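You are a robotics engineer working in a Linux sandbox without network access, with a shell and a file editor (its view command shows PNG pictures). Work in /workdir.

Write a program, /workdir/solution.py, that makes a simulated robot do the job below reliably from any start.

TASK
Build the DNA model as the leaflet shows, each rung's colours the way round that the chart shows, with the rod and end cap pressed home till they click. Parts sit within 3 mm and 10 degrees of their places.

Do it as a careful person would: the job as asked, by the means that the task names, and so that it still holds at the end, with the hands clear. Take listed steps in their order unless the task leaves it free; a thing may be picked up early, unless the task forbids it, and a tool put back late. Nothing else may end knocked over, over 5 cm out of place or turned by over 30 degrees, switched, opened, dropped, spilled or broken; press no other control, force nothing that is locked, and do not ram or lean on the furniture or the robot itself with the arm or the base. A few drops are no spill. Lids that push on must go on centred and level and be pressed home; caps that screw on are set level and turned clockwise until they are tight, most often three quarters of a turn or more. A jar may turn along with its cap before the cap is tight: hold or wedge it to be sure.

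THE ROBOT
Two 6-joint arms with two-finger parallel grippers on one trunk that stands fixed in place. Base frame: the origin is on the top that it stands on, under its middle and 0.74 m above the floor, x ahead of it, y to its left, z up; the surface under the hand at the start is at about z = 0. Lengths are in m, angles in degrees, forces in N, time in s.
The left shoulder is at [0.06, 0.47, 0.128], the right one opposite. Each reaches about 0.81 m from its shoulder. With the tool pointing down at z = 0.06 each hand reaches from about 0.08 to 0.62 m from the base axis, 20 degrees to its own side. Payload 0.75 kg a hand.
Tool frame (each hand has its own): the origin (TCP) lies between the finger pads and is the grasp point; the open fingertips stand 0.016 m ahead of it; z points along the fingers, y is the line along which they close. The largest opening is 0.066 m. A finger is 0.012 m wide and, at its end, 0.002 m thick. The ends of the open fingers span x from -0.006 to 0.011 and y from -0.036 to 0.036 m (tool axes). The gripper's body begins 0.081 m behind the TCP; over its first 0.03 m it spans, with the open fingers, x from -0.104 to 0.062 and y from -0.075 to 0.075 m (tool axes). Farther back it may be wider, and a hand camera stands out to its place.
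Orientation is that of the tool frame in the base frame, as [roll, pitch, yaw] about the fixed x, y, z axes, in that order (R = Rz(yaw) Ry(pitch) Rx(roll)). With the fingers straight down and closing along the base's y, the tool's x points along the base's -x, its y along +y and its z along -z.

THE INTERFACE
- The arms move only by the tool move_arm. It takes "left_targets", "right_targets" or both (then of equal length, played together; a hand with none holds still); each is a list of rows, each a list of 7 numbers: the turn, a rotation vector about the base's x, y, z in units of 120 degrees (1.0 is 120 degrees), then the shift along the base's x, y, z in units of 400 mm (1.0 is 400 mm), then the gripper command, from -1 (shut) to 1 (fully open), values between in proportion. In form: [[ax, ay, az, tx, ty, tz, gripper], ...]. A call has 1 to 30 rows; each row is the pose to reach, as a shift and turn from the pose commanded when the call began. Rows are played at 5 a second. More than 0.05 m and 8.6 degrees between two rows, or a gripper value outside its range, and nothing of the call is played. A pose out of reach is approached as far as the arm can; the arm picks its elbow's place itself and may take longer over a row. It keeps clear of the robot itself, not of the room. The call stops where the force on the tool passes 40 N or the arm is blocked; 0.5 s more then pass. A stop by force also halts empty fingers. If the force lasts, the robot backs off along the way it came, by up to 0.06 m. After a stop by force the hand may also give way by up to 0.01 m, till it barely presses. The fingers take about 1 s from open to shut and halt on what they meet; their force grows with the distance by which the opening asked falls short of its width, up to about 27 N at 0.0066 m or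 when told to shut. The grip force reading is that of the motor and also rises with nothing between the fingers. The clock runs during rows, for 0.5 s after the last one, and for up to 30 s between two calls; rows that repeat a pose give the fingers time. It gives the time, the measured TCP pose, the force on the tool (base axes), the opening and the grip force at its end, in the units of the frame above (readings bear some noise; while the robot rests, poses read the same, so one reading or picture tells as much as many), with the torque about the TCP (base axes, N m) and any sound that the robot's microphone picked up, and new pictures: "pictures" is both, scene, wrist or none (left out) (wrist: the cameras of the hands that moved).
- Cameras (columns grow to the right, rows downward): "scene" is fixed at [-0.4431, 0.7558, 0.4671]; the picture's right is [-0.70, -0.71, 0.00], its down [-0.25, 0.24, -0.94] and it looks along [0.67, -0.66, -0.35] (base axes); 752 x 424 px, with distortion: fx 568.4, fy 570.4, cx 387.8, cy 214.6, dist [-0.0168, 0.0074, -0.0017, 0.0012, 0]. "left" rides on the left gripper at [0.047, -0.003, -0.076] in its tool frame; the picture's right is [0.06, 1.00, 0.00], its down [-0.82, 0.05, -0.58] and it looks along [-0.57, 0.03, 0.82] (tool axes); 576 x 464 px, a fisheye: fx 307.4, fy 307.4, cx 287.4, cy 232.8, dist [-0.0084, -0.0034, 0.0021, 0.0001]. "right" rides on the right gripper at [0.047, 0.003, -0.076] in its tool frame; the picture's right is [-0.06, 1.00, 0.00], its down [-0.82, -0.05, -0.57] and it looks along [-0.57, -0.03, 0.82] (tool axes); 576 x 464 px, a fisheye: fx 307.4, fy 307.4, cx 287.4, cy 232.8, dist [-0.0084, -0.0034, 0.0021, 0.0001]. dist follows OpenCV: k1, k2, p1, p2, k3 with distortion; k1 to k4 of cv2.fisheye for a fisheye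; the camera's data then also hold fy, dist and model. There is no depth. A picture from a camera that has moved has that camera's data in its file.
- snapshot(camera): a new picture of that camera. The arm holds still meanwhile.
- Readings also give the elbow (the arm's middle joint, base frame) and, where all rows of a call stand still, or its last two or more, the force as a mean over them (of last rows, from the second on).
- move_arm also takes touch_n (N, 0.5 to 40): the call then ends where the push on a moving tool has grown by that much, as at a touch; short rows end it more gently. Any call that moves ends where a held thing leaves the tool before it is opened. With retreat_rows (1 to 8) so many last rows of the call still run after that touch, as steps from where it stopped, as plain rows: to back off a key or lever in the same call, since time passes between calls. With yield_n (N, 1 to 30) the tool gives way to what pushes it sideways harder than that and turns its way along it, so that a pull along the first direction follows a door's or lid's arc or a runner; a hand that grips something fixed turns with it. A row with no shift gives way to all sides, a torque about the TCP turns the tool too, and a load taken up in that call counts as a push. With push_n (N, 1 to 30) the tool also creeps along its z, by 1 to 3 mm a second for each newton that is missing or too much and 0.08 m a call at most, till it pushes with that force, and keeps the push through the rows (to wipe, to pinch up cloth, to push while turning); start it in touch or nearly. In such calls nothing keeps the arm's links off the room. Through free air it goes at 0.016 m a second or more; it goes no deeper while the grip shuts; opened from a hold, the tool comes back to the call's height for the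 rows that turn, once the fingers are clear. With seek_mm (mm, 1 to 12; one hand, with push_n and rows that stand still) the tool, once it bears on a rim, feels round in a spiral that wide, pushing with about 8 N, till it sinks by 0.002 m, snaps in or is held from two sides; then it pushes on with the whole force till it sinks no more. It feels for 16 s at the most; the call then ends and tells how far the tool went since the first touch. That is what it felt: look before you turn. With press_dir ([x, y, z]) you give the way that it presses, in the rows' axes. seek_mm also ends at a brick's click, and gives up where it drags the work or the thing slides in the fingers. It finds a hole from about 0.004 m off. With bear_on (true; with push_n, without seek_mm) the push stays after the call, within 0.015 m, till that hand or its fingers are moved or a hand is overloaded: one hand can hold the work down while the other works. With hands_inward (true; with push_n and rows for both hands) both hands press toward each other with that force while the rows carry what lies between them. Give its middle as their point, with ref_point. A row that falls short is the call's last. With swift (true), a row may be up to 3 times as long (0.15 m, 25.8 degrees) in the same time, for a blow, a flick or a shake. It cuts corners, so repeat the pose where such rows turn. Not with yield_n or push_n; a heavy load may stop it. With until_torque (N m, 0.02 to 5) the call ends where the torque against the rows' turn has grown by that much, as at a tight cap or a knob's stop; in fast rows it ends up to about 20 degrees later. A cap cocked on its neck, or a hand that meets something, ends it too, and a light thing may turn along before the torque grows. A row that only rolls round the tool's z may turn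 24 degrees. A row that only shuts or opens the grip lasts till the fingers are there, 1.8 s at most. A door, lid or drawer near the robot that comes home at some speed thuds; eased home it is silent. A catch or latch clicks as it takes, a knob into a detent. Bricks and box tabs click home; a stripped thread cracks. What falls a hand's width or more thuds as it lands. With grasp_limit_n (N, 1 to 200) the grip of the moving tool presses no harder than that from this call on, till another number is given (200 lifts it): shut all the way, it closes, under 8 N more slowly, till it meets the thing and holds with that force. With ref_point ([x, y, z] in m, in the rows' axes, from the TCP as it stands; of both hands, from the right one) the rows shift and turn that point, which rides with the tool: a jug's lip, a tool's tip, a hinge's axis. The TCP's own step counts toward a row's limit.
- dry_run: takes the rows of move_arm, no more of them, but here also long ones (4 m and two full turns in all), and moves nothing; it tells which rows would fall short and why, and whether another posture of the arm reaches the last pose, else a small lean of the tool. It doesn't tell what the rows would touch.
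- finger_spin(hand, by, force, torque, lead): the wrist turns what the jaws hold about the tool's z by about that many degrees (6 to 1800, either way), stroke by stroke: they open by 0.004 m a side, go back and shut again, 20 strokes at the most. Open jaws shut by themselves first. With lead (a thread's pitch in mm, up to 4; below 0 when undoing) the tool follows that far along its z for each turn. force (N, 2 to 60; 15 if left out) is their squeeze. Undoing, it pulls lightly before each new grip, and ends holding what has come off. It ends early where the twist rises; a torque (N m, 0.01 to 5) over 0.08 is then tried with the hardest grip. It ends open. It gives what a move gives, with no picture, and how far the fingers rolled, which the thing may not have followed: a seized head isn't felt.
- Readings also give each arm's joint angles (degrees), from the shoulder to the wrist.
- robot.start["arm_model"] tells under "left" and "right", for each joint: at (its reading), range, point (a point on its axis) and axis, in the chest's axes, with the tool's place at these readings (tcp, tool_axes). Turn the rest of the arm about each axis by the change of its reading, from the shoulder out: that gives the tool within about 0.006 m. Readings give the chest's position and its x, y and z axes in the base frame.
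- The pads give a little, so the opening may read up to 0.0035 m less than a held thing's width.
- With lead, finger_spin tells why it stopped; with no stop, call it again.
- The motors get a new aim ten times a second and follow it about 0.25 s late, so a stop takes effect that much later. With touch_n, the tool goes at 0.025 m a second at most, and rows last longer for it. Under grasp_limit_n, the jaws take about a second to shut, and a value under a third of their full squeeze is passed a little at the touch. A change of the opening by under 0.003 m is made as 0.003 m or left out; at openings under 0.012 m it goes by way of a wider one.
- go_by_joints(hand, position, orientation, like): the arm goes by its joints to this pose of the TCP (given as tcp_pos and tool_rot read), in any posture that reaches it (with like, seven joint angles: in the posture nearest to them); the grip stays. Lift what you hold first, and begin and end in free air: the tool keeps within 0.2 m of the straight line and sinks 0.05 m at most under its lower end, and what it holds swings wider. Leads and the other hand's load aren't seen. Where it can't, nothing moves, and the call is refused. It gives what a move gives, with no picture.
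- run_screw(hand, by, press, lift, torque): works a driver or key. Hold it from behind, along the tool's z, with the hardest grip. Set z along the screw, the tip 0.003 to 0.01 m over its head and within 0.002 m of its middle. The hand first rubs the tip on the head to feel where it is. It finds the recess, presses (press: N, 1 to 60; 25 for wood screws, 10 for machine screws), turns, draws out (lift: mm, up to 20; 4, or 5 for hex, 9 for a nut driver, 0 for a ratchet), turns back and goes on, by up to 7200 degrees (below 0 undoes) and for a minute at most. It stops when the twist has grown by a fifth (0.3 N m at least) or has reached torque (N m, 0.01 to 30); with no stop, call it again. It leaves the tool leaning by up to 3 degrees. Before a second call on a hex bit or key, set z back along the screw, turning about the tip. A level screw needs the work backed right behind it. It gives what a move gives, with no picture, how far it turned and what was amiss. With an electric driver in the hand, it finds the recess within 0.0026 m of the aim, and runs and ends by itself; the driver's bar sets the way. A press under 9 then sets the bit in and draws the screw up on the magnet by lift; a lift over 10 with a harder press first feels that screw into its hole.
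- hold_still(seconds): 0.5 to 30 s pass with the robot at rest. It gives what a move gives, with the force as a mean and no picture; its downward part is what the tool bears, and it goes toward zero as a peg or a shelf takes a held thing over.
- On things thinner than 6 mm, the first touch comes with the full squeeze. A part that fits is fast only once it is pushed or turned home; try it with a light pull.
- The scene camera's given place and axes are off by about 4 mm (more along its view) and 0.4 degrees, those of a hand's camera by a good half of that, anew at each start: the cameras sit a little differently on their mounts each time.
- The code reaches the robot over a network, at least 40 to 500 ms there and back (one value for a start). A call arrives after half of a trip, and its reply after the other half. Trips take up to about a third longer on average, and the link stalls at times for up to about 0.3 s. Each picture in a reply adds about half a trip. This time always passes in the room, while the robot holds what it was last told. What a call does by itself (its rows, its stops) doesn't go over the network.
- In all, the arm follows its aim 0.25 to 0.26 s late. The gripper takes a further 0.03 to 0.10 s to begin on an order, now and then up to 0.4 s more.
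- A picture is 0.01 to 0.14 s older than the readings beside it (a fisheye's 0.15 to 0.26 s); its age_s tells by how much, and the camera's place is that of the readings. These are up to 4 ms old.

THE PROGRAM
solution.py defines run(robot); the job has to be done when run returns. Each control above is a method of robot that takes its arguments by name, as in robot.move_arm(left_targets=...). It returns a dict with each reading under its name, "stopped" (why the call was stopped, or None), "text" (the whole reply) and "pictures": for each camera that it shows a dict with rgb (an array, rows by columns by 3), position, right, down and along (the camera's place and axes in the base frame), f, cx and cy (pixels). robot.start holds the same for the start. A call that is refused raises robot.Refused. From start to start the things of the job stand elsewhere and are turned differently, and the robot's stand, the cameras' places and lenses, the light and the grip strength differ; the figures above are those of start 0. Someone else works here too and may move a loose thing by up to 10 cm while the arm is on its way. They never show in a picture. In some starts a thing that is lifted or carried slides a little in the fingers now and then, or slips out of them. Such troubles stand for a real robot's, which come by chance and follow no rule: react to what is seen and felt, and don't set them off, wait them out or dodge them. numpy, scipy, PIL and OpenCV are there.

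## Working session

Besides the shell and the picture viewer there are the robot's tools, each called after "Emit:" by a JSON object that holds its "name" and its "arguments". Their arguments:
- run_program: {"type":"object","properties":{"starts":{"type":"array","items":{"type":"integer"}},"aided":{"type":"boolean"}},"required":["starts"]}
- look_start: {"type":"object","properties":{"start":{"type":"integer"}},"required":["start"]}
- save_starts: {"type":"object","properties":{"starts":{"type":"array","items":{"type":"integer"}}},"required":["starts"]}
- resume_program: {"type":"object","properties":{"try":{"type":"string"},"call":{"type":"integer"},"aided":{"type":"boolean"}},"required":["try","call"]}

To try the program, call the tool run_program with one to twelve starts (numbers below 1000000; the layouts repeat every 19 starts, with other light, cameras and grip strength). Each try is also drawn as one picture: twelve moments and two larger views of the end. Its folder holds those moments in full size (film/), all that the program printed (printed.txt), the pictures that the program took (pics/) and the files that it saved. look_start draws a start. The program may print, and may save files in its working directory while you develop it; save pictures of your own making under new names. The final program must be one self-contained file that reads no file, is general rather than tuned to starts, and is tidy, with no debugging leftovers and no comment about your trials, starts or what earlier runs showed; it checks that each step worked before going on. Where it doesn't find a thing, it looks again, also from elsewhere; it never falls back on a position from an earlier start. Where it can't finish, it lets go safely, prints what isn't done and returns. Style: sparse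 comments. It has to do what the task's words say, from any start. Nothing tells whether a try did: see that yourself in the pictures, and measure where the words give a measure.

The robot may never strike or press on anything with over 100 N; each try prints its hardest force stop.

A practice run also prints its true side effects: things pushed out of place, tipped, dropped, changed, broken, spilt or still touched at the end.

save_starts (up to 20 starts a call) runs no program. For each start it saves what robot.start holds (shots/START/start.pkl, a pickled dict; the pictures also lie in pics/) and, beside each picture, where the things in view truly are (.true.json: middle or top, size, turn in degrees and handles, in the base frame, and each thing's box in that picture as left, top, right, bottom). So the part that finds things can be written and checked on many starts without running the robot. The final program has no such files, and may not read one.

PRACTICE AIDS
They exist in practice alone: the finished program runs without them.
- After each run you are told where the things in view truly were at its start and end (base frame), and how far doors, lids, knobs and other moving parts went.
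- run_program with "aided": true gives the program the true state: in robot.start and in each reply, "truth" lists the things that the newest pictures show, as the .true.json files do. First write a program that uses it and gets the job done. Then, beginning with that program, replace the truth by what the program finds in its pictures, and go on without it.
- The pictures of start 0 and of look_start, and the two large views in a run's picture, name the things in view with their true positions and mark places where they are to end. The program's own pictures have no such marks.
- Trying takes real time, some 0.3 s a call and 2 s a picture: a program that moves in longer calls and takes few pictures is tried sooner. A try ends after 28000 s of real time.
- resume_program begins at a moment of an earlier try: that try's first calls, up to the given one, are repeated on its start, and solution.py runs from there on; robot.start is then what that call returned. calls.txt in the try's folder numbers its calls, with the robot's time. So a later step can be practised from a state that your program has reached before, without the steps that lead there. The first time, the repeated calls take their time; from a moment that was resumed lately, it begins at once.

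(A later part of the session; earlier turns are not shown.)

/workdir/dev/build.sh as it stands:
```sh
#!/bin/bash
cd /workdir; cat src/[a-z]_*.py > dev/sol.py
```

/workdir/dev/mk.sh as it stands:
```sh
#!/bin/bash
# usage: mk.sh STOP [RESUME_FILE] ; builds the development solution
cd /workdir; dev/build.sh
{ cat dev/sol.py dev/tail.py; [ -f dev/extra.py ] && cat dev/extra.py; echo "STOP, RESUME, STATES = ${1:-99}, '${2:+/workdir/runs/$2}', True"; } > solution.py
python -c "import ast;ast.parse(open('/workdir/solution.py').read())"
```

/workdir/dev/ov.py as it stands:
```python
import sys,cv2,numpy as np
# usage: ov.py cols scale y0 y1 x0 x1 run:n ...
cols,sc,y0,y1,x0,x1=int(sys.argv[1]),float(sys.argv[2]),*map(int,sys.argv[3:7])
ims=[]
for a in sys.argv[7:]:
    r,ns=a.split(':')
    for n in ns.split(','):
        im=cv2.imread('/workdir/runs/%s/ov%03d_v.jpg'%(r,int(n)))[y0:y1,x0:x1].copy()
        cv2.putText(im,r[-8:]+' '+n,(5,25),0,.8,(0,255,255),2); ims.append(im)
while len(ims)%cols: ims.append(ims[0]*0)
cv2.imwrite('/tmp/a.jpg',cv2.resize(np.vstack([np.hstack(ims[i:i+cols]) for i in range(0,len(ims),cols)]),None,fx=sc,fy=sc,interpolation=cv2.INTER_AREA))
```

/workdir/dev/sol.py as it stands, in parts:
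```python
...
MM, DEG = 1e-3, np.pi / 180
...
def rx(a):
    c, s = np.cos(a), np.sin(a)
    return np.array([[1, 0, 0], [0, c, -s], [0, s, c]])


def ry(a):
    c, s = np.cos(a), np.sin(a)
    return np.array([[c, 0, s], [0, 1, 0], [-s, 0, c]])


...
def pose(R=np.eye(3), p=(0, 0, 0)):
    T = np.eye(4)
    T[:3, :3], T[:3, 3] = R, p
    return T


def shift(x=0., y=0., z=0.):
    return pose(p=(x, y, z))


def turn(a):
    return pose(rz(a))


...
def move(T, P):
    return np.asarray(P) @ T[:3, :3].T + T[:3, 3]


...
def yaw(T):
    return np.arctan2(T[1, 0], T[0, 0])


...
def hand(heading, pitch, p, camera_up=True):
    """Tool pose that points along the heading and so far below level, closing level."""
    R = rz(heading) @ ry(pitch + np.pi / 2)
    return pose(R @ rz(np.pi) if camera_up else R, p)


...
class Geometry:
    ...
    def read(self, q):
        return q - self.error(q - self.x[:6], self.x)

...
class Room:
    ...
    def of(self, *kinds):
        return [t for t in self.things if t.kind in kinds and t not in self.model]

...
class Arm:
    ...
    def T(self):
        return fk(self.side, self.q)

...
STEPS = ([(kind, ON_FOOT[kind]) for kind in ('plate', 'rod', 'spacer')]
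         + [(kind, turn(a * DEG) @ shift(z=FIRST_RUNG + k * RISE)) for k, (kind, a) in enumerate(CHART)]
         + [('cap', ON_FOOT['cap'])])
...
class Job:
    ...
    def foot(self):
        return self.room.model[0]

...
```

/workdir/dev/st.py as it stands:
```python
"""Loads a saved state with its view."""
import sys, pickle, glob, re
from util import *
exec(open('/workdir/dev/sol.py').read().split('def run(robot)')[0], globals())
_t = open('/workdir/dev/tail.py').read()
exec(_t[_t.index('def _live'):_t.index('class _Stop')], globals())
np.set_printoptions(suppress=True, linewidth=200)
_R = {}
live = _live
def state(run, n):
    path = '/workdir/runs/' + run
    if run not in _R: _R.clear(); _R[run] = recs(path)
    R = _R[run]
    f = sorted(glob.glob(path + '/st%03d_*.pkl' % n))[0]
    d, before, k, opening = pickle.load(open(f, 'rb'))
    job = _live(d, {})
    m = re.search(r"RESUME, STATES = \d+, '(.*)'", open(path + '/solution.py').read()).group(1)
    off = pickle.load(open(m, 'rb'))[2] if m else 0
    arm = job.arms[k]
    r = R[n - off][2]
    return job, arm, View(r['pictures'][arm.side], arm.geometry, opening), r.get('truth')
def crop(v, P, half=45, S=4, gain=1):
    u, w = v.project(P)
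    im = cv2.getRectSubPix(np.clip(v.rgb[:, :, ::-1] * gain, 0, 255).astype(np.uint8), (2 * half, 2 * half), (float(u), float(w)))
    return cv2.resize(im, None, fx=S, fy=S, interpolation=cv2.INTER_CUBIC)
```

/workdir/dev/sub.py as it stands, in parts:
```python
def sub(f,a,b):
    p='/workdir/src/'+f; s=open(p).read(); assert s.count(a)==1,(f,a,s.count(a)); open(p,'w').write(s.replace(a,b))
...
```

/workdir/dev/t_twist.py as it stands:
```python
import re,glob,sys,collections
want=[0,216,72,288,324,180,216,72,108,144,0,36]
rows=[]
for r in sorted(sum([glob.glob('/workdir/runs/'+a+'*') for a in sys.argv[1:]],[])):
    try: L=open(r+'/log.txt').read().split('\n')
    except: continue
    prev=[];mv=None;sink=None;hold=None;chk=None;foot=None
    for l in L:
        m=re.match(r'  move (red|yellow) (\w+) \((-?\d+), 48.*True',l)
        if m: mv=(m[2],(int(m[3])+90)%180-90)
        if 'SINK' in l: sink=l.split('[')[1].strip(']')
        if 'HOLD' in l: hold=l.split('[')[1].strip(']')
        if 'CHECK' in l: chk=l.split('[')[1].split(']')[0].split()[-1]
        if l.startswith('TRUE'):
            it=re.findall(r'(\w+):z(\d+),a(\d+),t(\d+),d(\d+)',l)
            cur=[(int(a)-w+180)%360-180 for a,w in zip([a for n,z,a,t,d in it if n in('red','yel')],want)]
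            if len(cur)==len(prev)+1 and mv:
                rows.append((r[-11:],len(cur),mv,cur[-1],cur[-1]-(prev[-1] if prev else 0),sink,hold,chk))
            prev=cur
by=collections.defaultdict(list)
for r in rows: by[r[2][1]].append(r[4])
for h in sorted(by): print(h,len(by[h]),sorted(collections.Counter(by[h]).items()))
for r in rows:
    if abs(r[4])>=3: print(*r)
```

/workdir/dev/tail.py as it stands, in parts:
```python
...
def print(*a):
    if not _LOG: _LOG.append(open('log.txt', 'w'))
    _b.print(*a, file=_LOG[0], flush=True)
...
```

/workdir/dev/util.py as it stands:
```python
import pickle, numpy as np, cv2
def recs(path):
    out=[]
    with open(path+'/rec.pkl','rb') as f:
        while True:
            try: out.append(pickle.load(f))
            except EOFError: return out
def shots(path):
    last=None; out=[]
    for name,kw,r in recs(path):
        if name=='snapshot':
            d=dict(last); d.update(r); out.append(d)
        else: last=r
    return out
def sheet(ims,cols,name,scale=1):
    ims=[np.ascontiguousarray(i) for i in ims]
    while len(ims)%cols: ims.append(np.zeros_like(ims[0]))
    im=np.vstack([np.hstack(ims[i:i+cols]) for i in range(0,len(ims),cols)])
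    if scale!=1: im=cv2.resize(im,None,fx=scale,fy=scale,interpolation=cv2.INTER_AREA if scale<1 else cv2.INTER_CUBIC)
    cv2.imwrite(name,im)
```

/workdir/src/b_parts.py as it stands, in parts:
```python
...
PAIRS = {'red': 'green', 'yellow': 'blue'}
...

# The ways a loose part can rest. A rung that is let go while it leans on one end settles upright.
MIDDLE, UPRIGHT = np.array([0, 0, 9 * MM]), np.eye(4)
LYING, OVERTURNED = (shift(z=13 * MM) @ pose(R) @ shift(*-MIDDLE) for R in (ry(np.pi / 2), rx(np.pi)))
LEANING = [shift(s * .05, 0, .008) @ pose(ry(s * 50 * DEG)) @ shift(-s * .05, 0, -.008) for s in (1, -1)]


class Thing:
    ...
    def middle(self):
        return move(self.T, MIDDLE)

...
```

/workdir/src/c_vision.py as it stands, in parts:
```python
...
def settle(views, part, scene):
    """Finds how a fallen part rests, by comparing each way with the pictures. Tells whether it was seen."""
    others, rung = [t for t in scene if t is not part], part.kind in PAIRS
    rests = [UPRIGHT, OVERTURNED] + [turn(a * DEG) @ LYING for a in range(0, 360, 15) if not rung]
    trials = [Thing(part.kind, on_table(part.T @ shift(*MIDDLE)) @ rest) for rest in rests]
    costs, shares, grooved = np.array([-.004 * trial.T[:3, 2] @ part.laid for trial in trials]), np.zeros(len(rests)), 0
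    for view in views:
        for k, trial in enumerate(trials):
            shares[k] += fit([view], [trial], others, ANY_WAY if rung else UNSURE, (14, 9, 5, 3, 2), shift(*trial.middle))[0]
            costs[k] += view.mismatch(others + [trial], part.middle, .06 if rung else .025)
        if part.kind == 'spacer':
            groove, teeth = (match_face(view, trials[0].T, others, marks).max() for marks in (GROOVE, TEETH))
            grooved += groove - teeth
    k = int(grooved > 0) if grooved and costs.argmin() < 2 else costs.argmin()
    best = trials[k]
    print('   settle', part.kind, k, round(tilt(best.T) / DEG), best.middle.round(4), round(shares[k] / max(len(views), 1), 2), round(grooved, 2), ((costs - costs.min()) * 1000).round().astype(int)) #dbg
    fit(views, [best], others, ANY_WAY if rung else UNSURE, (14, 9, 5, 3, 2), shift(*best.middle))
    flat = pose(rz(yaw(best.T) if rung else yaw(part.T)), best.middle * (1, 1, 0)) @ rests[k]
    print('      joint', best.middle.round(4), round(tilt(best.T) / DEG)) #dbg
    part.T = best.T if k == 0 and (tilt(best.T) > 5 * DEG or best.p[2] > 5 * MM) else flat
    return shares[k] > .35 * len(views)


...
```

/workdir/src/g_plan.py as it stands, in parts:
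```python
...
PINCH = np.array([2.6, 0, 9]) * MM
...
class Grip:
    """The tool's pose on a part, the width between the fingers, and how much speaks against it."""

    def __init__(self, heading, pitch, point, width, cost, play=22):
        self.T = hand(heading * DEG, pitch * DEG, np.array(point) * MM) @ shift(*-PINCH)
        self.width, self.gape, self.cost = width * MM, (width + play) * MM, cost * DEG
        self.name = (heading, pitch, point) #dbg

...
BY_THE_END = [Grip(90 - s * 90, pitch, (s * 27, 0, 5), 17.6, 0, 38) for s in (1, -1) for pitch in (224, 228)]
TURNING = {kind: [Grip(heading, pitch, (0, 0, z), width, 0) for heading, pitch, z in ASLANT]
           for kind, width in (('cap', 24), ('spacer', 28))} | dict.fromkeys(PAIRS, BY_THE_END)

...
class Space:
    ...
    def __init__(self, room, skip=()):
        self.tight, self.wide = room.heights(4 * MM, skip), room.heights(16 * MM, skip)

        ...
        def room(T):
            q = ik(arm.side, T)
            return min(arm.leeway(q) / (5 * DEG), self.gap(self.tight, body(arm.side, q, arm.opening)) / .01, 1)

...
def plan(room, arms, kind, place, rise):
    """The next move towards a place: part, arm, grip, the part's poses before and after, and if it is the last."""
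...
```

```bash
cd /workdir/runs; grep -v "glide\|SINK\|THERE\|HOLD\|CHECK\|^TRUE\| top \|press\|opening\|locate\|ways" 038_start38/log.txt | cut -c1-330 | sed -n '/^STEP 10/,$p' | head -70; python ../dev/t_twist.py 038
```

```text
STEP 10 red after call 367 t 634
  plan red ends 15 merit 11
  move red left (4, 75, (0, 0, 12.5)) [0.2   0.265 0.   ] [0.276 0.128 0.   ] False
   370 fit red share 0.73 116 [-0.4 -0.3 -0.2  0.   0.  -0. ]
   MARKS red [np.float64(0.9375), np.float64(0.9375)]
  plan red ends 15 merit 16
  move red right (-11, 48, (0, 0, 12.5)) [0.277 0.128 0.   ] [ 0.127 -0.014  0.158] True
   386 fit red share 0.70 137 [-0.3 -1.1 -0.2 -0.   0.  -0.3]
   MARKS red [np.float64(0.875), np.float64(1.0)]
   REPLY 393 {'heard': 'thud', 'stopped in row 8 (right hand)': 'the held thing left the tool; the commanded pose is now the measured one'}
time: 681.3
left_tcp_pos: [0.3028, 0.4248, 0.3209]
left_tool_rot: [177.7, 0.5, -176.2]
left_wrist_force: [1.8, -0.8, 1.3]
left_moment: [0.02, -0.03, -0.04]
left_grip_width: 0.0502
left_gripper_force: 0.1
left_joint angles: [12.4, -18.6, 0.0, 91.3, -2.5, 107.5, 15.4]
left_elbow: [0.0221, 0.478, 0.431]
right_tcp_pos: [0.2012, 0.0789, 0.2187]
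right_tool_rot: [-179.3, -42.0, 138.3]
right_wrist_force: [-0.8, 0.0, -1.8]
right_moment: [-0.03, -0.04, -0.06]
right_grip_width: 0.0
right_gripper_force: 11.8
right_joint angles: [62.2, 35.6, 0.0, 48.8, 40.9, 85.7, 104.1]
right_elbow: [0.1641, -0.2731, 0.337]
right joints allow a turn about the tool's z of: [70.0, -280.0]
chest position: [-0.0002, 0.0001, 0.1279]
chest axes: [[1.0, 0.0, 0.0], [0.0, 1.0, 0.0], [0.0, 0.0, 1.0]]
heard: thud
stopped in row 8 (right hand): the held thing left the tool; the commanded pose is now the measured one
  TROUBLE red stopped in row 8 (right hand): the held thing left the tool; the commanded pose is now the measured one
  LOST red [0.197 0.073 0.208] 0.0
   new red [0.207 0.134 0.   ] True
   moved red [0.209 0.138 0.   ] True
  SEARCH [('cap', 0.09, 0.32), ('red', 0.02, -0.35), ('red', 0.21, 0.14), ('red', 0.35, 0.36), ('yellow', 0.31, 0.04), ('yellow', 0.33, -0.51)]
   423 fit red share 0.00 0 [0. 0. 0. 0. 0. 0.]
   moved red [0.218 0.136 0.   ] True
   426 fit red share 0.00 0 [0. 0. 0. 0. 0. 0.]
   moved red [0.206 0.128 0.   ] True
   428 fit red share 0.00 0 [0. 0. 0. 0. 0. 0.]
   moved red [0.205 0.141 0.   ] True
   431 fit red share 0.00 0 [0. 0. 0. 0. 0. 0.]
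   settle red 1 154 [0.1936 0.1337 0.0076] 0.15 0 [6 0]
      joint [0.1934 0.1332 0.007 ] 155
  plan red ends 14 merit 4
  move red left (169, 60, (0, 0, 12.5)) [0.347 0.358 0.   ] [ 0.34  -0.064  0.   ] False
   434 fit red share 0.68 116 [ 0.8  0.6 -0.1  0.   0.   0.1]
   MARKS red [np.float64(1.0), np.float64(0.9375)]
  plan red ends 14 merit 10
  move red right (-4, 48, (0, 0, 12.5)) [ 0.339 -0.064  0.   ] [ 0.126 -0.015  0.158] True
   451 fit red share 0.67 114 [-0.4 -1.6  0.2  0.  -0.   4.5]
   MARKS red [np.float64(0.75), np.float64(1.0)]
   459 fit red share 0.79 107 [0.5 0.1 0.2 0.4 0.4 0.1]
   472 fit foot share 0.68 261 [ 1.2 -1.6 -0.9 -0.2  0.1 -0.4]
   472 fit red share 0.60 71 [ 0.2  0.   0.2  0.4 -0.2  0. ]
   472 fit red share 0.39 38 [-0.2  0.1  1.3 -0.1 -0.8 16.1]
   472 fit red share 0.27 32 [-0.3  0.1  0.9 -0.1 -0.4 -8.5]
   472 fit red share 0.29 30 [ 0.1  0.1  0.2  0.3  0.1 21.7]
   472 fit red share 0.31 28 [  0.3   0.1  -0.9   0.6   1.5 -19.7]
   472 fit red share 0.22 32 [ 0.1 -0.   0.   0.3  0.3 30.9]
   472 fit red share 0.27 37 [  0.1   0.1  -0.6  -0.8   0.4 -33.1]
   472 fit red share 0.17 26 [ 0.  -0.   0.7 -0.3  0.1 56.8]
   472 fit red share 0.16 27 [  0.3  -0.2  -0.1  -0.3   0.3 -52.2]
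   472 fit red share 0.19 30 [-0.  -0.1  1.  -0.3  0.4 69.3]
   472 fit red share 0.20 30 [  0.2   0.2  -2.9  -1.4   1.6 -70.7]
   472 fit red share 0.23 38 [ 0.  -0.1 -0.2  0.6  0.7 90.1]
   472 fit red share 0.19 30 [  0.4   0.4  -3.1  -1.7   1.5 -90.4]
STEP 11 red after call 472 t 829
-24 1 [(-1, 1)]
-17 5 [(0, 3), (1, 2)]
-11 24 [(-2, 2), (-1, 6), (0, 12), (1, 2), (3, 1), (4, 1)]
-4 25 [(-3, 1), (-1, 3), (0, 14), (1, 5), (2, 1), (3, 1)]
4 42 [(-3, 1), (-2, 1), (-1, 7), (0, 20), (1, 10), (2, 3)]
11 16 [(-7, 1), (-2, 2), (-1, 5), (0, 7), (1, 1)]
17 4 [(-1, 1), (0, 1), (1, 2)]
038_start43 11 ('left', -4) 3 3 -0.6 -1.1  2.3  2.7 -0.5  0.6 -0.4  0.4 -0.1 3.
038_start43 12 ('left', 11) -4 -7 -0.7 -1.1  5.9  0.8 -0.5 -0.2 -0.1  0.3 -0.7 -4.5
038_start44 10 ('right', -11) 4 4 0.5 0.5 4.3  1.  -0.4 -0.4 -1.6  0.3  1.8 4.1
038_start44 12 ('right', -4) 0 -3 -0.4 -0.3  1.7  1.6 -0.4  0.1  0.2  0.2 -0.2 0.1
038_start46 10 ('right', -11) 3 3 0.1 0.4 1.8  0.7 -0.1  0.4 -0.1  1.3  0.1 3.4
038_start46 11 ('right', 4) 0 -3 -0.3  0.5  1.4  0.8 -0.1  0.6 -0.2 -0.1  0.4 0.1
```

```bash
cd /workdir; sed -n 1,213p src/c_vision.py
```

```text
# ---------------------------------------------------------------- pictures

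# Corners of one finger's hull, y from its inner face.
FINGER = np.array([(s * x, y, z) for s in (1, -1) for x, y, z in (
    (5.3, 0, 16), (5.3, 2, 16), (23, 20, -34), (29, 1, -52), (31, 20, -56), (24, 2, -90), (24, 20, -90))]) * MM
FINGER[:, 0] += 2.6 * MM

# How far a fit may shift and turn a thing from where it is expected, in its own axes.
UNSURE = np.r_[10 * MM, 10 * MM, .3 * MM, .1 * DEG, .1 * DEG, 10 * DEG]
STANDING = np.r_[10 * MM, 10 * MM, 1 * MM, .1 * DEG, .1 * DEG, 10 * DEG]
ANY_WAY = np.r_[4 * MM, 4 * MM, 2 * MM, 8 * DEG, 8 * DEG, 10 * DEG]
HALF_TURN = np.arange(-90, 90, 2) * DEG


def picture_pose(picture):
    u, _, v = np.linalg.svd(np.array([picture['right'], picture['down'], picture['along']]).T)
    return pose(u @ v, picture['position'])


class View:
    """A hand camera's picture with its place."""

    def __init__(self, picture, geometry, opening):
        self.geometry, self.opening = geometry, opening
        self.q = ik(geometry.side, picture_pose(picture) @ inv(geometry.nominal))
        self.play = np.zeros(6)
        self.focal = np.array([picture['f'], picture['fy']])
        self.centre, self.lens = np.array([picture['cx'], picture['cy']]), np.array(picture['dist'])
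        self.rgb = picture['rgb'].astype(np.float32)
        self.linear = (self.rgb / 255) ** 2.2
        self.prepare()

    def prepare(self):
        self.T = self.geometry.camera(self.q) @ twist(self.play)
        self.free = self.open_area()
        self.table = self.table_colour()
        self.masks = self.colour_masks()

    @property
    def eye(self):
        return self.T[:3, 3]

    def stretch(self, t):
        return np.polyval(np.r_[self.lens[3::-1], 1], t * t)

    def pixel(self, Q):
        r = np.maximum(norm(Q[..., :2]), 1e-12)
        t = np.arctan2(r, Q[..., 2])
        return self.centre + self.focal * Q[..., :2] * (t * self.stretch(t) / r)[..., None]

    def project(self, P):
        return self.pixel(move(inv(self.T), P))

    def ray(self, uv):
        x = (np.asarray(uv, float) - self.centre) / self.focal
        t = r = np.maximum(norm(x), 1e-9)
        for _ in range(3):
            t = r / self.stretch(t)
        return np.concatenate([x * (np.sin(t) / r)[..., None], np.cos(t)[..., None]], -1) @ self.T[:3, :3].T

    def on_level(self, uv, z):
        d = self.ray(uv)
        return self.eye + d * ((z - self.eye[2]) / np.minimum(d[..., 2], -1e-3))[..., None]

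    @staticmethod
    def sample(image, uv):
        grid = np.asarray(uv, np.float32).reshape(-1, uv.shape[-2], 2)
        return cv2.remap(image, grid, None, cv2.INTER_LINEAR).reshape(uv.shape[:-1] + image.shape[2:])

    def shows(self, P):
        return self.sample(self.free, self.project(P)) > .99

    def hides(self, things, P):
        return (cast(things, self.eye, unit(P - self.eye))[0] < norm(P - self.eye)).any()

    def open_area(self):
        """The part of the picture that the fingers leave free."""
        rows, cols = np.indices(self.rgb.shape[:2])
        fingers = np.zeros(rows.shape, np.uint8)
        f = np.linspace(0, 1, 12)[:, None, None, None]
        for s in (1, -1):
            Q = move(inv(self.geometry.mount()), (FINGER + (0, self.opening / 2, 0)) * (1, s, 1))
            uv = self.pixel(Q[:, None] * f + Q * (1 - f)).reshape(-1, 2)
            cv2.fillConvexPoly(fingers, cv2.convexHull(np.round(uv).astype(np.int32)), 1)
        free = (fingers == 0) & (np.hypot(cols - self.centre[0], rows - self.centre[1]) < 328) & (rows < 440)
        return cv2.erode(free.astype(np.float32), np.ones((7, 7)), borderValue=0)

    def table_colour(self):
        uv = np.mgrid[4:self.rgb.shape[1]:8, 4:self.rgb.shape[0]:8].reshape(2, -1).T
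        uv = uv[self.free[uv[:, 1], uv[:, 0]] > 0]
        P, colours = self.on_level(uv, 0), self.rgb[uv[:, 1], uv[:, 0]]
        inside = (np.abs(P[:, 0] - .24) < .19) & (np.abs(P[:, 1]) < .55)
        colours = colours[inside] if inside.sum() > 60 else colours
        return np.median(colours[colours[:, 1] >= np.percentile(colours[:, 1], 40)], 0)

    def colour_masks(self):
        soft = cv2.GaussianBlur(self.rgb, (0, 0), .8) / (self.table * np.float32([.97, 1, 1.12]))
        h, s, v = cv2.split(cv2.cvtColor(soft, cv2.COLOR_RGB2HSV))
        found = dict(red=(s > .28) & ((h < 12) | (h > 340)), green=(s > .2) & (h > 105) & (h < 160),
                     blue=(s > .28) & (h > 213) & (h < 245), yellow=(s > .42) & (h > 39) & (h < 60),
                     foot=(s > .14) & (h > 185) & (h < 213) & (v < .85), dark=(v < .58) & (s < .22),
                     orange=(s > .36) & (h > 13) & (h < 28), wood=(s > .3) & (h > 26) & (h < 38),
                     bare=(s > .08) & (s < .26) & (h > 36) & (h < 62) & (v > .55))
        return {name: mask.astype(np.uint8) * (self.free > 0) for name, mask in found.items()}

    def share(self, colour, P):
        """How many of the points in sight have a colour; None where most are out of sight."""
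        seen = self.shows(P)
        return self.sample(self.masks[colour], self.project(P))[seen].mean() if seen.mean() > .6 else None

    def blobs(self, colour, z, least, most):
        """Whole patches of a colour within a range of areas (square mm): outline at height z and middle pixel."""
        inner = cv2.erode(self.free, np.ones((3, 3)))
        for contour in cv2.findContours(self.masks[colour], cv2.RETR_EXTERNAL, cv2.CHAIN_APPROX_NONE)[0]:
            uv, moments = contour[:, 0], cv2.moments(cv2.convexHull(contour))
            if moments['m00'] > 25 and inner[uv[:, 1], uv[:, 0]].mean() > .9:
                rim = self.on_level(uv, z)[:, :2].astype(np.float32)
                if least < cv2.contourArea(cv2.convexHull(rim)) / MM ** 2 < most:
                    yield rim, np.array([moments['m10'], moments['m01']]) / moments['m00']

    def spot(self, missing=()):
        """Loose parts on the table, roughly placed, each with points of it and their pixels."""
        found = []
        for kind, other in PAIRS.items():
            ends = [[uv for _, uv in self.blobs(c, 9 * MM, 230, 1300)] for c in (kind, other)]
            for pair in (np.array([u, v]) for u in ends[0] for v in ends[1]):
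                A, B = self.on_level(pair, 9 * MM)
                T = pose(rz(np.arctan2(*(A - B)[1::-1])), (A + B) / 2 * (1, 1, 0))
                if 46 * MM < norm(A - B) < 66 * MM and (kind in missing or self.has_beads(T, norm(A - B) / (56 * MM))):
                    found.append((Thing(kind, T), np.array([(28, 0, 9), (-28, 0, 9)]) * MM, pair))
        for kind, colour, z, least, most in (('spacer', 'dark', 8, 500, 1250), ('cap', 'orange', 11, 330, 1150)):
            strict, grounds = (.75, ('bare', 'foot')) if kind in missing else (1, ('bare',))
            for rim, uv in self.blobs(colour, z * MM, least * strict, most):
                p, (width, length) = self.on_level(uv, z * MM), np.sort(cv2.minAreaRect(rim)[1])
                solid = cv2.contourArea(rim) > .85 * cv2.contourArea(cv2.convexHull(rim))
                alone = sum(self.share(ground, p + CIRCLE * (length / 2 + 6 * MM)) or 0 for ground in grounds) > .5
                if solid and alone and width > strict * max(20 * MM, length / 1.8):
                    found.append((Thing(kind, shift(*p[:2])), np.array([(0, 0, z * MM)]), uv[None]))
        return [f for f in found if -.1 < f[0].p[0] < .62 and abs(f[0].p[1]) < .65]

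    def has_beads(self, T, scale):
        """Tells a real rung from a printed one or a chance pair by its hole and dark beads."""
        beads = (move(T, np.array([s * 47.5 * scale, s * 15.5 * scale, 16]) * MM + 3 * MM * CIRCLE) for s in (1, -1))
        shares = [share for share in (self.share('dark', bead) for bead in beads) if share is not None]
        return min(shares, default=0) > .25 and (self.share('dark', move(T, (0, 0, .014) + .004 * CIRCLE)) or 0) > .1

    def lacks(self, thing):
        """Whether a loose part's place is in plain sight and the part is not there."""
        return any((self.share('bare', P) or 0) > .6 for _, P in thing.marks())

    def bears_out(self, thing):
        """Whether a loose part's colours show where they should."""
        shares = [self.share(tint, P) for tint, P in thing.marks()]
        return min((share for share in shares if share is not None), default=0) > .3

    def mismatch(self, scene, centre, radius):
        """How unlike the picture a scene looks round a point."""
        across = np.mgrid[-1:1:60j, -1:1:60j, :1].reshape(3, -1).T
        P = centre + radius * across[norm(across) < 1] @ self.T[:3, :3].T
        P = P[self.shows(P)]
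        if not len(P):
            return 1
        seen = self.sample(self.rgb, self.project(P)) / self.table
        d = np.log((seen + .1) / (cast(scene, self.eye, unit(P - self.eye))[1] + .1))
        light = d.mean(1)
        return np.minimum(norm(d - light[:, None]) + .5 * np.abs(light), .5).mean()

    def edges(self, thing, scene, reach):
        """Matches a thing's outline: its points, their normals and pixels in the picture, weights, number sought."""
        P, ways = outline(thing.shape, move(inv(thing.T), self.eye))
        W = move(thing.T, P)
        uv = self.project(W)
        t = unit(self.project(move(thing.T, P + 1e-4 * ways)) - uv)
        n = t[:, ::-1] * (1, -1)
        rays = self.ray(uv + np.array([0, 1.2, -1.2, 2.8, -2.8])[:, None, None] * n).reshape(-1, 3)
        depth, colour = cast(scene, self.eye, rays)
        colour = colour.reshape(5, -1, 3)
        step = (colour[1] - colour[2]) * self.table
        size = norm(step)
        good = (depth[:len(P)] > norm(W - self.eye) - 1.2 * MM) & (size > .07 * norm(self.table)) & self.shows(W)
        good &= norm(colour[1] - colour[3]) + norm(colour[2] - colour[4]) < .05
        P, uv, t, n, step, size = (a[good] for a in (P, uv, t, n, step, size))
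        if not len(P):
            return P, n, uv, size, 0

        def profile(image, s):
            across = uv[:, None] + n[:, None] * s[..., None]
            return sum(self.sample(image, across + k * t[:, None]) for k in (-1, 0, 1)) / 3

        s = np.arange(-reach - 1.5, reach + 1.6, .5)
        values = profile(self.rgb, s)
        slope, s = values[:, 4:] - values[:, :-4], s[2:-2]
        g = np.einsum('nsc,nc->ns', slope, unit(step))
        g *= np.clip(g / (norm(slope) + 1e-6), 0, 1) ** 2
        peaks = (g[:, 1:-1] >= g[:, :-2]) & (g[:, 1:-1] >= g[:, 2:])
        score = np.minimum(g[:, 1:-1], .6 * size[:, None]) * (1 - .5 * (s[1:-1] / reach) ** 2) * peaks
        best = score.argmax(1) + 1
        a, b, c = (g[np.arange(len(P)), best + k] for k in (-1, 0, 1))
        offset = s[best] + np.clip(.25 * (a - c) / np.minimum(a - 2 * b + c, -1e-6), -.5, .5)
        # Blur acts on light, not on pixel values: the edge lies where the light is halfway.
        light = profile(self.linear, offset[:, None] + np.linspace(-2.5, 2.5, 11))
        light -= light[:, :2].mean(1, keepdims=True)
        span = light[:, -2:].mean(1)
        risen = np.einsum('nsc,nc->n', light[:, 1:-1], span) / 9 / (norm(span) ** 2 + 1e-9)
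        offset += np.clip((.5 - risen) * 4.5, -1, 1)
        found = uv + n * offset[:, None]
        good = (score.max(1) > 0) & (b > np.maximum(.15 * size, 3)) & (self.sample(self.free, found) > .5)
        return P[good], n[good], found[good], np.clip(b / 25, .3, 1)[good], len(P)

    def misfit(self, T, P, n, found):
        """Pixel errors of points on a thing at T, and their slopes for a small motion in the camera's frame."""
```

```bash
cd /workdir/runs; python ../dev/ov.py 2 0.7 0 800 0 1152 038_start38:423,426,428,431; grep "new\|settle\|SEARCH" 038_start38/log.txt | tail -22 | cut -c1-150; cd ../dev; cat > q.py <<'E'
from st import *
job,arm,view,truth=state('038_start38',426)
for t in truth:
    if 'red' in t['name'] and .2<t['centre'][0]<.22: print(t)
E
python q.py
```

```text
   new red [0.207 0.134 0.   ] True
  SEARCH [('cap', 0.09, 0.32), ('red', 0.02, -0.35), ('red', 0.21, 0.14), ('red', 0.35, 0.36), ('yellow', 0.31, 0.04), ('yellow', 0.33, -0.51)]
   settle red 1 154 [0.1936 0.1337 0.0076] 0.15 0 [6 0]
   new red [0.207 0.135 0.   ] True
  SEARCH [('cap', 0.09, 0.32), ('red', 0.21, 0.14)]
   settle red 1 169 [0.2101 0.1336 0.0102] 0.27 0 [26  0]
   new red [0.209 0.132 0.   ] True
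  SEARCH [('cap', 0.09, 0.32), ('red', 0.21, 0.14)]
   new red [0.218 0.136 0.   ] True
  SEARCH [('cap', 0.09, 0.32), ('red', 0.21, 0.14)]
   settle red 1 171 [0.2104 0.1308 0.0105] 0.28 0 [23  0]
   new red [0.207 0.135 0.   ] True
  SEARCH [('cap', 0.09, 0.32), ('red', 0.21, 0.14)]
   settle red 1 170 [0.2088 0.1324 0.0126] 0.25 0 [30  0]
   new red [0.208 0.132 0.   ] True
  SEARCH [('cap', 0.09, 0.32), ('red', 0.21, 0.14)]
   settle red 1 174 [0.2064 0.1348 0.0125] 0.27 0 [20  0]
   new red [0.206 0.133 0.   ] True
  SEARCH [('cap', 0.09, 0.32), ('red', 0.21, 0.14)]
   settle red 1 169 [0.2082 0.1338 0.0138] 0.24 0 [27  0]
{'name': 'red and green rung', 'centre': [0.211, 0.133, 0.015], 'size': [0.116, 0.045, 0.023], 'yaw': 10.0, 'tilt': 87, 'foot_top_z': [-0.015, 0.046]}
```

View /tmp/a.jpg

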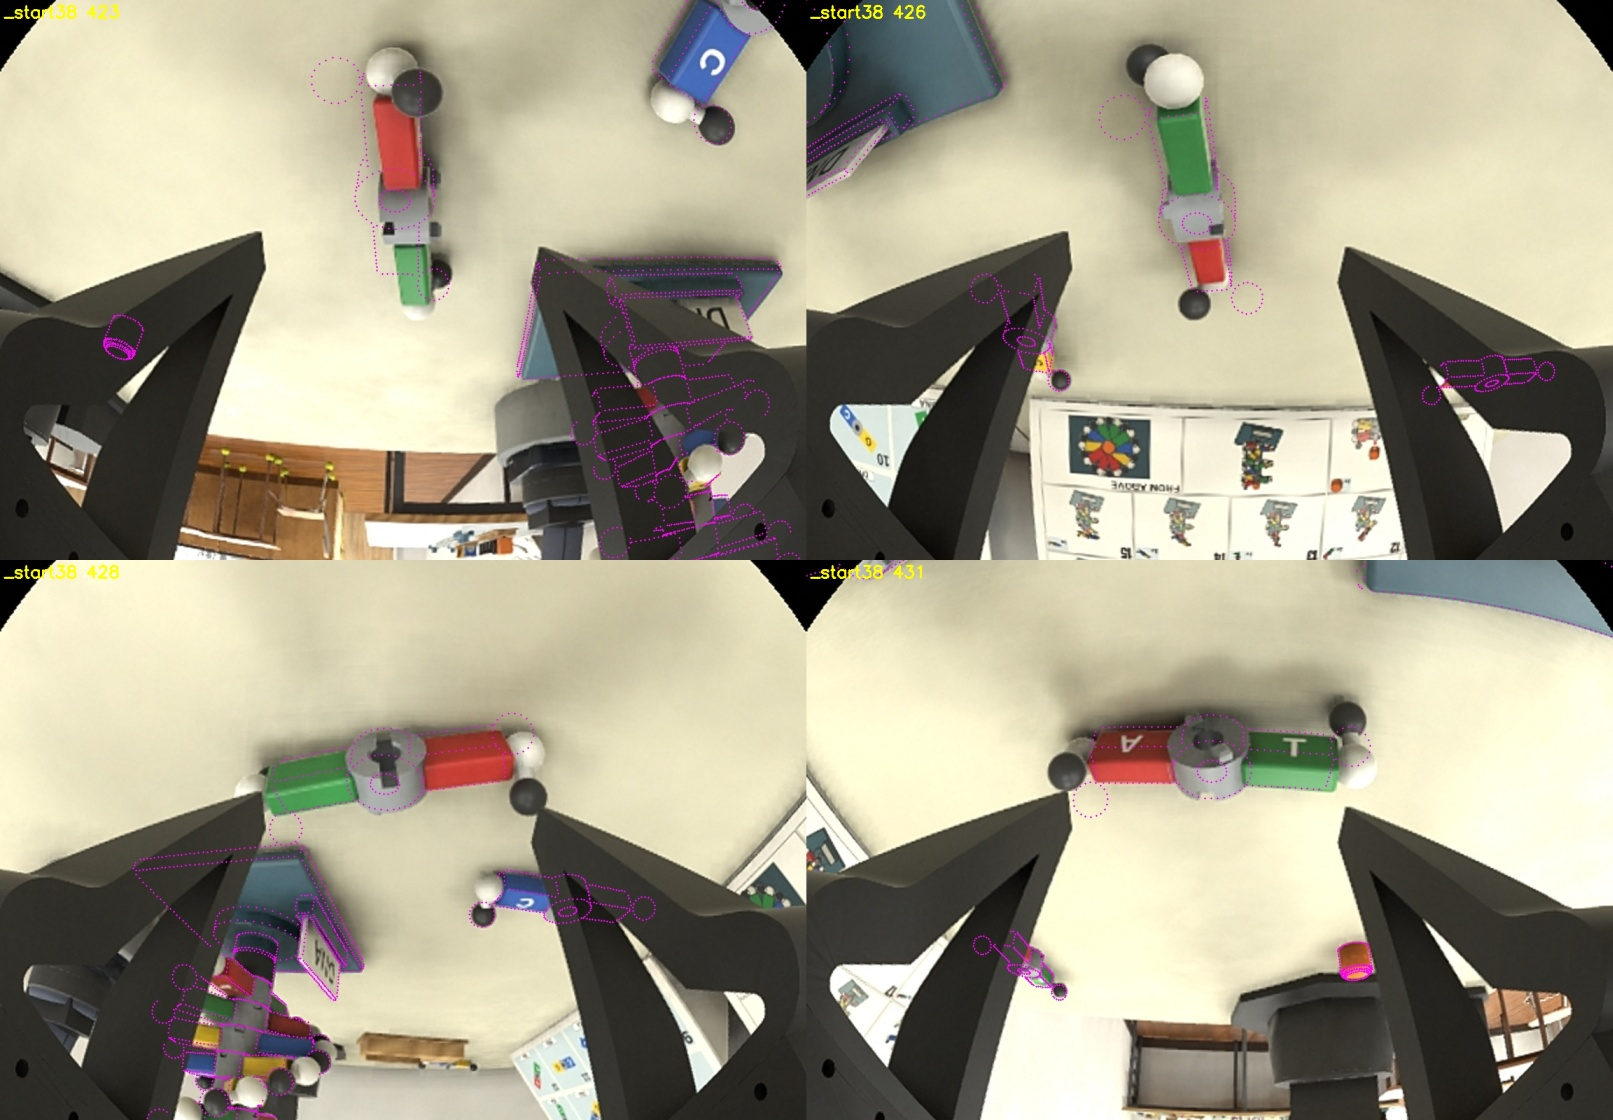

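```bash
cd /workdir/dev; cat > q.py <<'E'
from sub import *
sub('b_parts.py','''# The ways a loose part can rest. A rung that is let go while it leans on one end settles upright.
''','''# The ways a loose part can rest. A rung that is let go while it leans on one end or edge settles upright.
''')
sub('b_parts.py','''LEANING = [shift(s * .05, 0, .008) @ pose(ry(s * 50 * DEG)) @ shift(-s * .05, 0, -.008) for s in (1, -1)]
''','''ON_EDGE = [shift(z=15.3 * MM) @ pose(ry(s * 8.4 * DEG) @ rx(s * 87 * DEG)) @ shift(*-MIDDLE) for s in (1, -1)]
LEANING = ([shift(z=18 * MM) @ pose(rx(s * 42 * DEG)) @ shift(*-MIDDLE) for s in (1, -1)]
           + [shift(s * .05, 0, .008) @ pose(ry(s * 50 * DEG)) @ shift(-s * .05, 0, -.008) for s in (1, -1)])
''')
sub('c_vision.py','''[UPRIGHT, OVERTURNED] + [turn(a * DEG) @ LYING for a in range(0, 360, 15) if not rung]''','''[UPRIGHT, OVERTURNED] + (ON_EDGE if rung else [turn(a * DEG) @ LYING for a in range(0, 360, 15)])''')
sub('g_plan.py','''    def __init__(self, heading, pitch, point, width, cost, play=22):
        self.T = hand(heading * DEG, pitch * DEG, np.array(point) * MM) @ shift(*-PINCH)
''','''    def __init__(self, heading, pitch, point, width, cost, play=22, roll=0):
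        self.T = shift(*np.array(point) * MM) @ pose(rx(roll * DEG)) @ hand(heading * DEG, pitch * DEG, (0, 0, 0)) @ shift(*-PINCH)
''')
sub('g_plan.py','''TURNING = {kind''','''BY_THE_EDGE = [Grip(heading, 90 + s * lean, (-s * 27, s * 5, 7.2), 12.3, 0, 14, -s * 90)
               for s in (1, -1) for heading, lean in ((0, 0), (0, -20), (180, 0), (180, 20))]
TURNING = {kind''')
sub('g_plan.py','dict.fromkeys(PAIRS, BY_THE_END)','dict.fromkeys(PAIRS, BY_THE_END + BY_THE_EDGE)')
E
python q.py; ./build.sh; cat > q.py <<'E'
from st import *
import builtins, time
for ns in ((423,426,428,431),):
    S=[state('038_start38',n) for n in ns]
    job=S[-1][0]; views=[s[2] for s in S]
    part=[t for t in job.room.of('red') if t.fallen][0]
    builtins.print(settle(views,part,job.room.things), part.middle, yaw(part.T)/DEG, part.T[:3,2])
    part.fallen=False
    for g in BY_THE_EDGE: builtins.print((part.T@g.T)[:3,2].round(2),move(part.T@g.T,PINCH).round(3))
    job.room.things=[t for t in job.room.things if t is part or t not in job.room.of('red')]
    t=time.time()
    p,arm,grip,A,B,last=plan(job.room,job.arms,'red',job.foot.T@STEPS[10][1],.1)
    builtins.print(arm.side,grip.name,A.round(3),B.round(3),(B@grip.T).round(2),time.time()-t)
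for run in ['038_start38']:
    L=open('/workdir/runs/'+run+'/log.txt').read().split('\n')
    for i,l in enumerate(L):
        if 'settle' in l:
            ns=[int(x.split()[0]) for x in L[i-25:i] if 'fit red share 0.00' in x][-4:]
            S=[state(run,n) for n in ns]; job=S[-1][0]
            part=[t for t in job.room.of('red') if t.fallen][0]
            builtins.print(ns,settle([s[2] for s in S],part,job.room.things), part.middle.round(4), yaw(part.T)/DEG)
E
python q.py
```

```text
   settle red 2 86 [0.2062 0.1344 0.0147] 0.55 0 [164 158   0  32]
      joint [0.2069 0.1335 0.0159] 88
True [0.20691437 0.13351    0.0153    ] 8.980665955693595 [ 0.16343891 -0.98519395  0.05177451]
[-0.14 -0.07 -0.99] [0.181 0.131 0.024]
[ 0.21 -0.02 -0.98] [0.181 0.131 0.024]
[-0.14 -0.07 -0.99] [0.181 0.131 0.024]
[ 0.21 -0.02 -0.98] [0.181 0.131 0.024]
[0.14 0.07 0.99] [0.232 0.139 0.006]
[-0.21  0.02  0.98] [0.232 0.139 0.006]
[0.14 0.07 0.99] [0.232 0.139 0.006]
[-0.21  0.02  0.98] [0.232 0.139 0.006]
  plan red ends 15 merit 11
left (180, 90, (-27, 5, 7.2)) [[ 0.977  0.136  0.163  0.205]
 [ 0.154  0.074 -0.985  0.142]
 [-0.146  0.988  0.052  0.015]
 [ 0.     0.     0.     1.   ]] [[ 0.406  0.679 -0.611  0.218]
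 [-0.914  0.302 -0.272  0.13 ]
 [ 0.     0.669  0.743  0.011]
 [ 0.     0.     0.     1.   ]] [[-0.41  0.61 -0.68  0.21]
 [ 0.91  0.27 -0.3   0.16]
 [ 0.   -0.74 -0.67  0.03]
 [ 0.    0.    0.    1.  ]] 0.31086206436157227
   settle red 2 86 [0.2062 0.1344 0.0147] 0.55 0 [164 158   0  32]
      joint [0.2069 0.1335 0.0159] 88
[423, 426, 428, 431] True [0.2069 0.1335 0.0153] 8.980665955693595
   settle red 2 88 [0.2074 0.1333 0.0147] 0.63 0 [121  95   0  56]
      joint [0.2071 0.1334 0.0154] 89
[627, 631, 633, 635] True [0.2071 0.1334 0.0153] 9.643205642152168
   settle red 2 89 [0.2075 0.1328 0.0147] 0.64 0 [114  91   0  60]
      joint [0.2075 0.133  0.0142] 89
[694, 698, 700, 702] True [0.2075 0.133  0.0153] 10.033250051522502
   settle red 2 88 [0.2072 0.1333 0.0148] 0.64 0 [127  96   0  58]
      joint [0.2071 0.1333 0.0155] 88
[732, 736, 738, 740] True [0.2071 0.1333 0.0153] 9.383512750853372
   settle red 2 88 [0.2075 0.1329 0.015 ] 0.62 0 [114  94   0  58]
      joint [0.2074 0.1329 0.0151] 89
[768, 772, 774, 776] True [0.2074 0.1329 0.0153] 9.539589590150934
   settle red 2 88 [0.2072 0.1331 0.0146] 0.61 0 [122  95   0  63]
      joint [0.2073 0.1331 0.0154] 89
[804, 808, 810, 812] True [0.2073 0.1331 0.0153] 9.573732923636436
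```

```bash
cd /workdir; grep "^STEP 14" runs/038_start38/log.txt; dev/mk.sh 99 038_start38/ck14.pkl
```

```text
STEP 14 red after call 597 t 1038
```

Emit:
{"name": "resume_program", "arguments": {"try": "038_start38", "call": 597, "aided": true}}

```text
start 38: the program ran to its end; ended at 1297 s after 134 calls; force stops 0; side effects: none; picture: runs/039_start38/film.png
truly, at the start (base frame, m): model foot middle [0.131, -0.013, 0.017], turned 101.0 degrees; black spacer middle [0.362, 0.131, 0.01], turned -149.0 degrees; red and green rung middle [0.141, -0.232, 0.012], turned -167.0 degrees; red and green rung middle [0.349, 0.361, 0.012], turned -85.0 degrees; yellow and blue rung middle [0.152, 0.183, 0.012], turned 5.0 degrees; yellow and blue rung middle [0.317, 0.044, 0.012], turned -9.0 degrees; yellow and blue rung middle [0.34, -0.511, 0.012], turned -34.0 degrees; red and green rung middle [0.179, 0.115, 0.012], turned 3.0 degrees; yellow and blue rung middle [0.303, -0.082, 0.012], turned -58.0 degrees; red and green rung middle [0.202, 0.267, 0.012], turned -1.0 degrees; red and green rung middle [0.324, 0.19, 0.012], turned 0.0 degrees; yellow and blue rung middle [0.116, -0.151, 0.012], turned -2.0 degrees; yellow and blue rung middle [0.314, -0.206, 0.012], turned 166.0 degrees; red and green rung middle [0.029, -0.345, 0.012], turned 2.0 degrees; name plate middle [0.238, -0.363, 0.043], turned -13.0 degrees; centre rod middle [0.309, -0.38, 0.13], turned -103.0 degrees
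truly, at the end (base frame, m): model foot middle [0.131, -0.013, 0.017], turned 101.0 degrees; black spacer middle [0.131, -0.013, 0.04], turned -115.0 degrees; red and green rung middle [0.131, -0.013, 0.073], turned -43.0 degrees; red and green rung middle [0.131, -0.013, 0.169], turned 173.0 degrees; yellow and blue rung middle [0.131, -0.013, 0.105], turned 28.0 degrees; yellow and blue rung middle [0.131, -0.013, 0.201], turned -115.0 degrees; yellow and blue rung middle [0.131, -0.013, 0.217], turned 101.0 degrees; red and green rung middle [0.131, -0.013, 0.057], turned 101.0 degrees; yellow and blue rung middle [0.131, -0.013, 0.121], turned 64.0 degrees; red and green rung middle [0.131, -0.013, 0.233], turned 137.0 degrees; red and green rung middle [0.131, -0.013, 0.137], turned -80.0 degrees; yellow and blue rung middle [0.131, -0.013, 0.089], turned 173.0 degrees; yellow and blue rung middle [0.131, -0.013, 0.153], turned -43.0 degrees; red and green rung middle [0.131, -0.013, 0.185], turned -151.0 degrees; name plate middle [0.176, -0.005, 0.028], turned -79.0 degrees; end cap middle [0.131, -0.013, 0.254], turned 178.0 degrees
16 steps; ['597:red:it is not in sight']
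```

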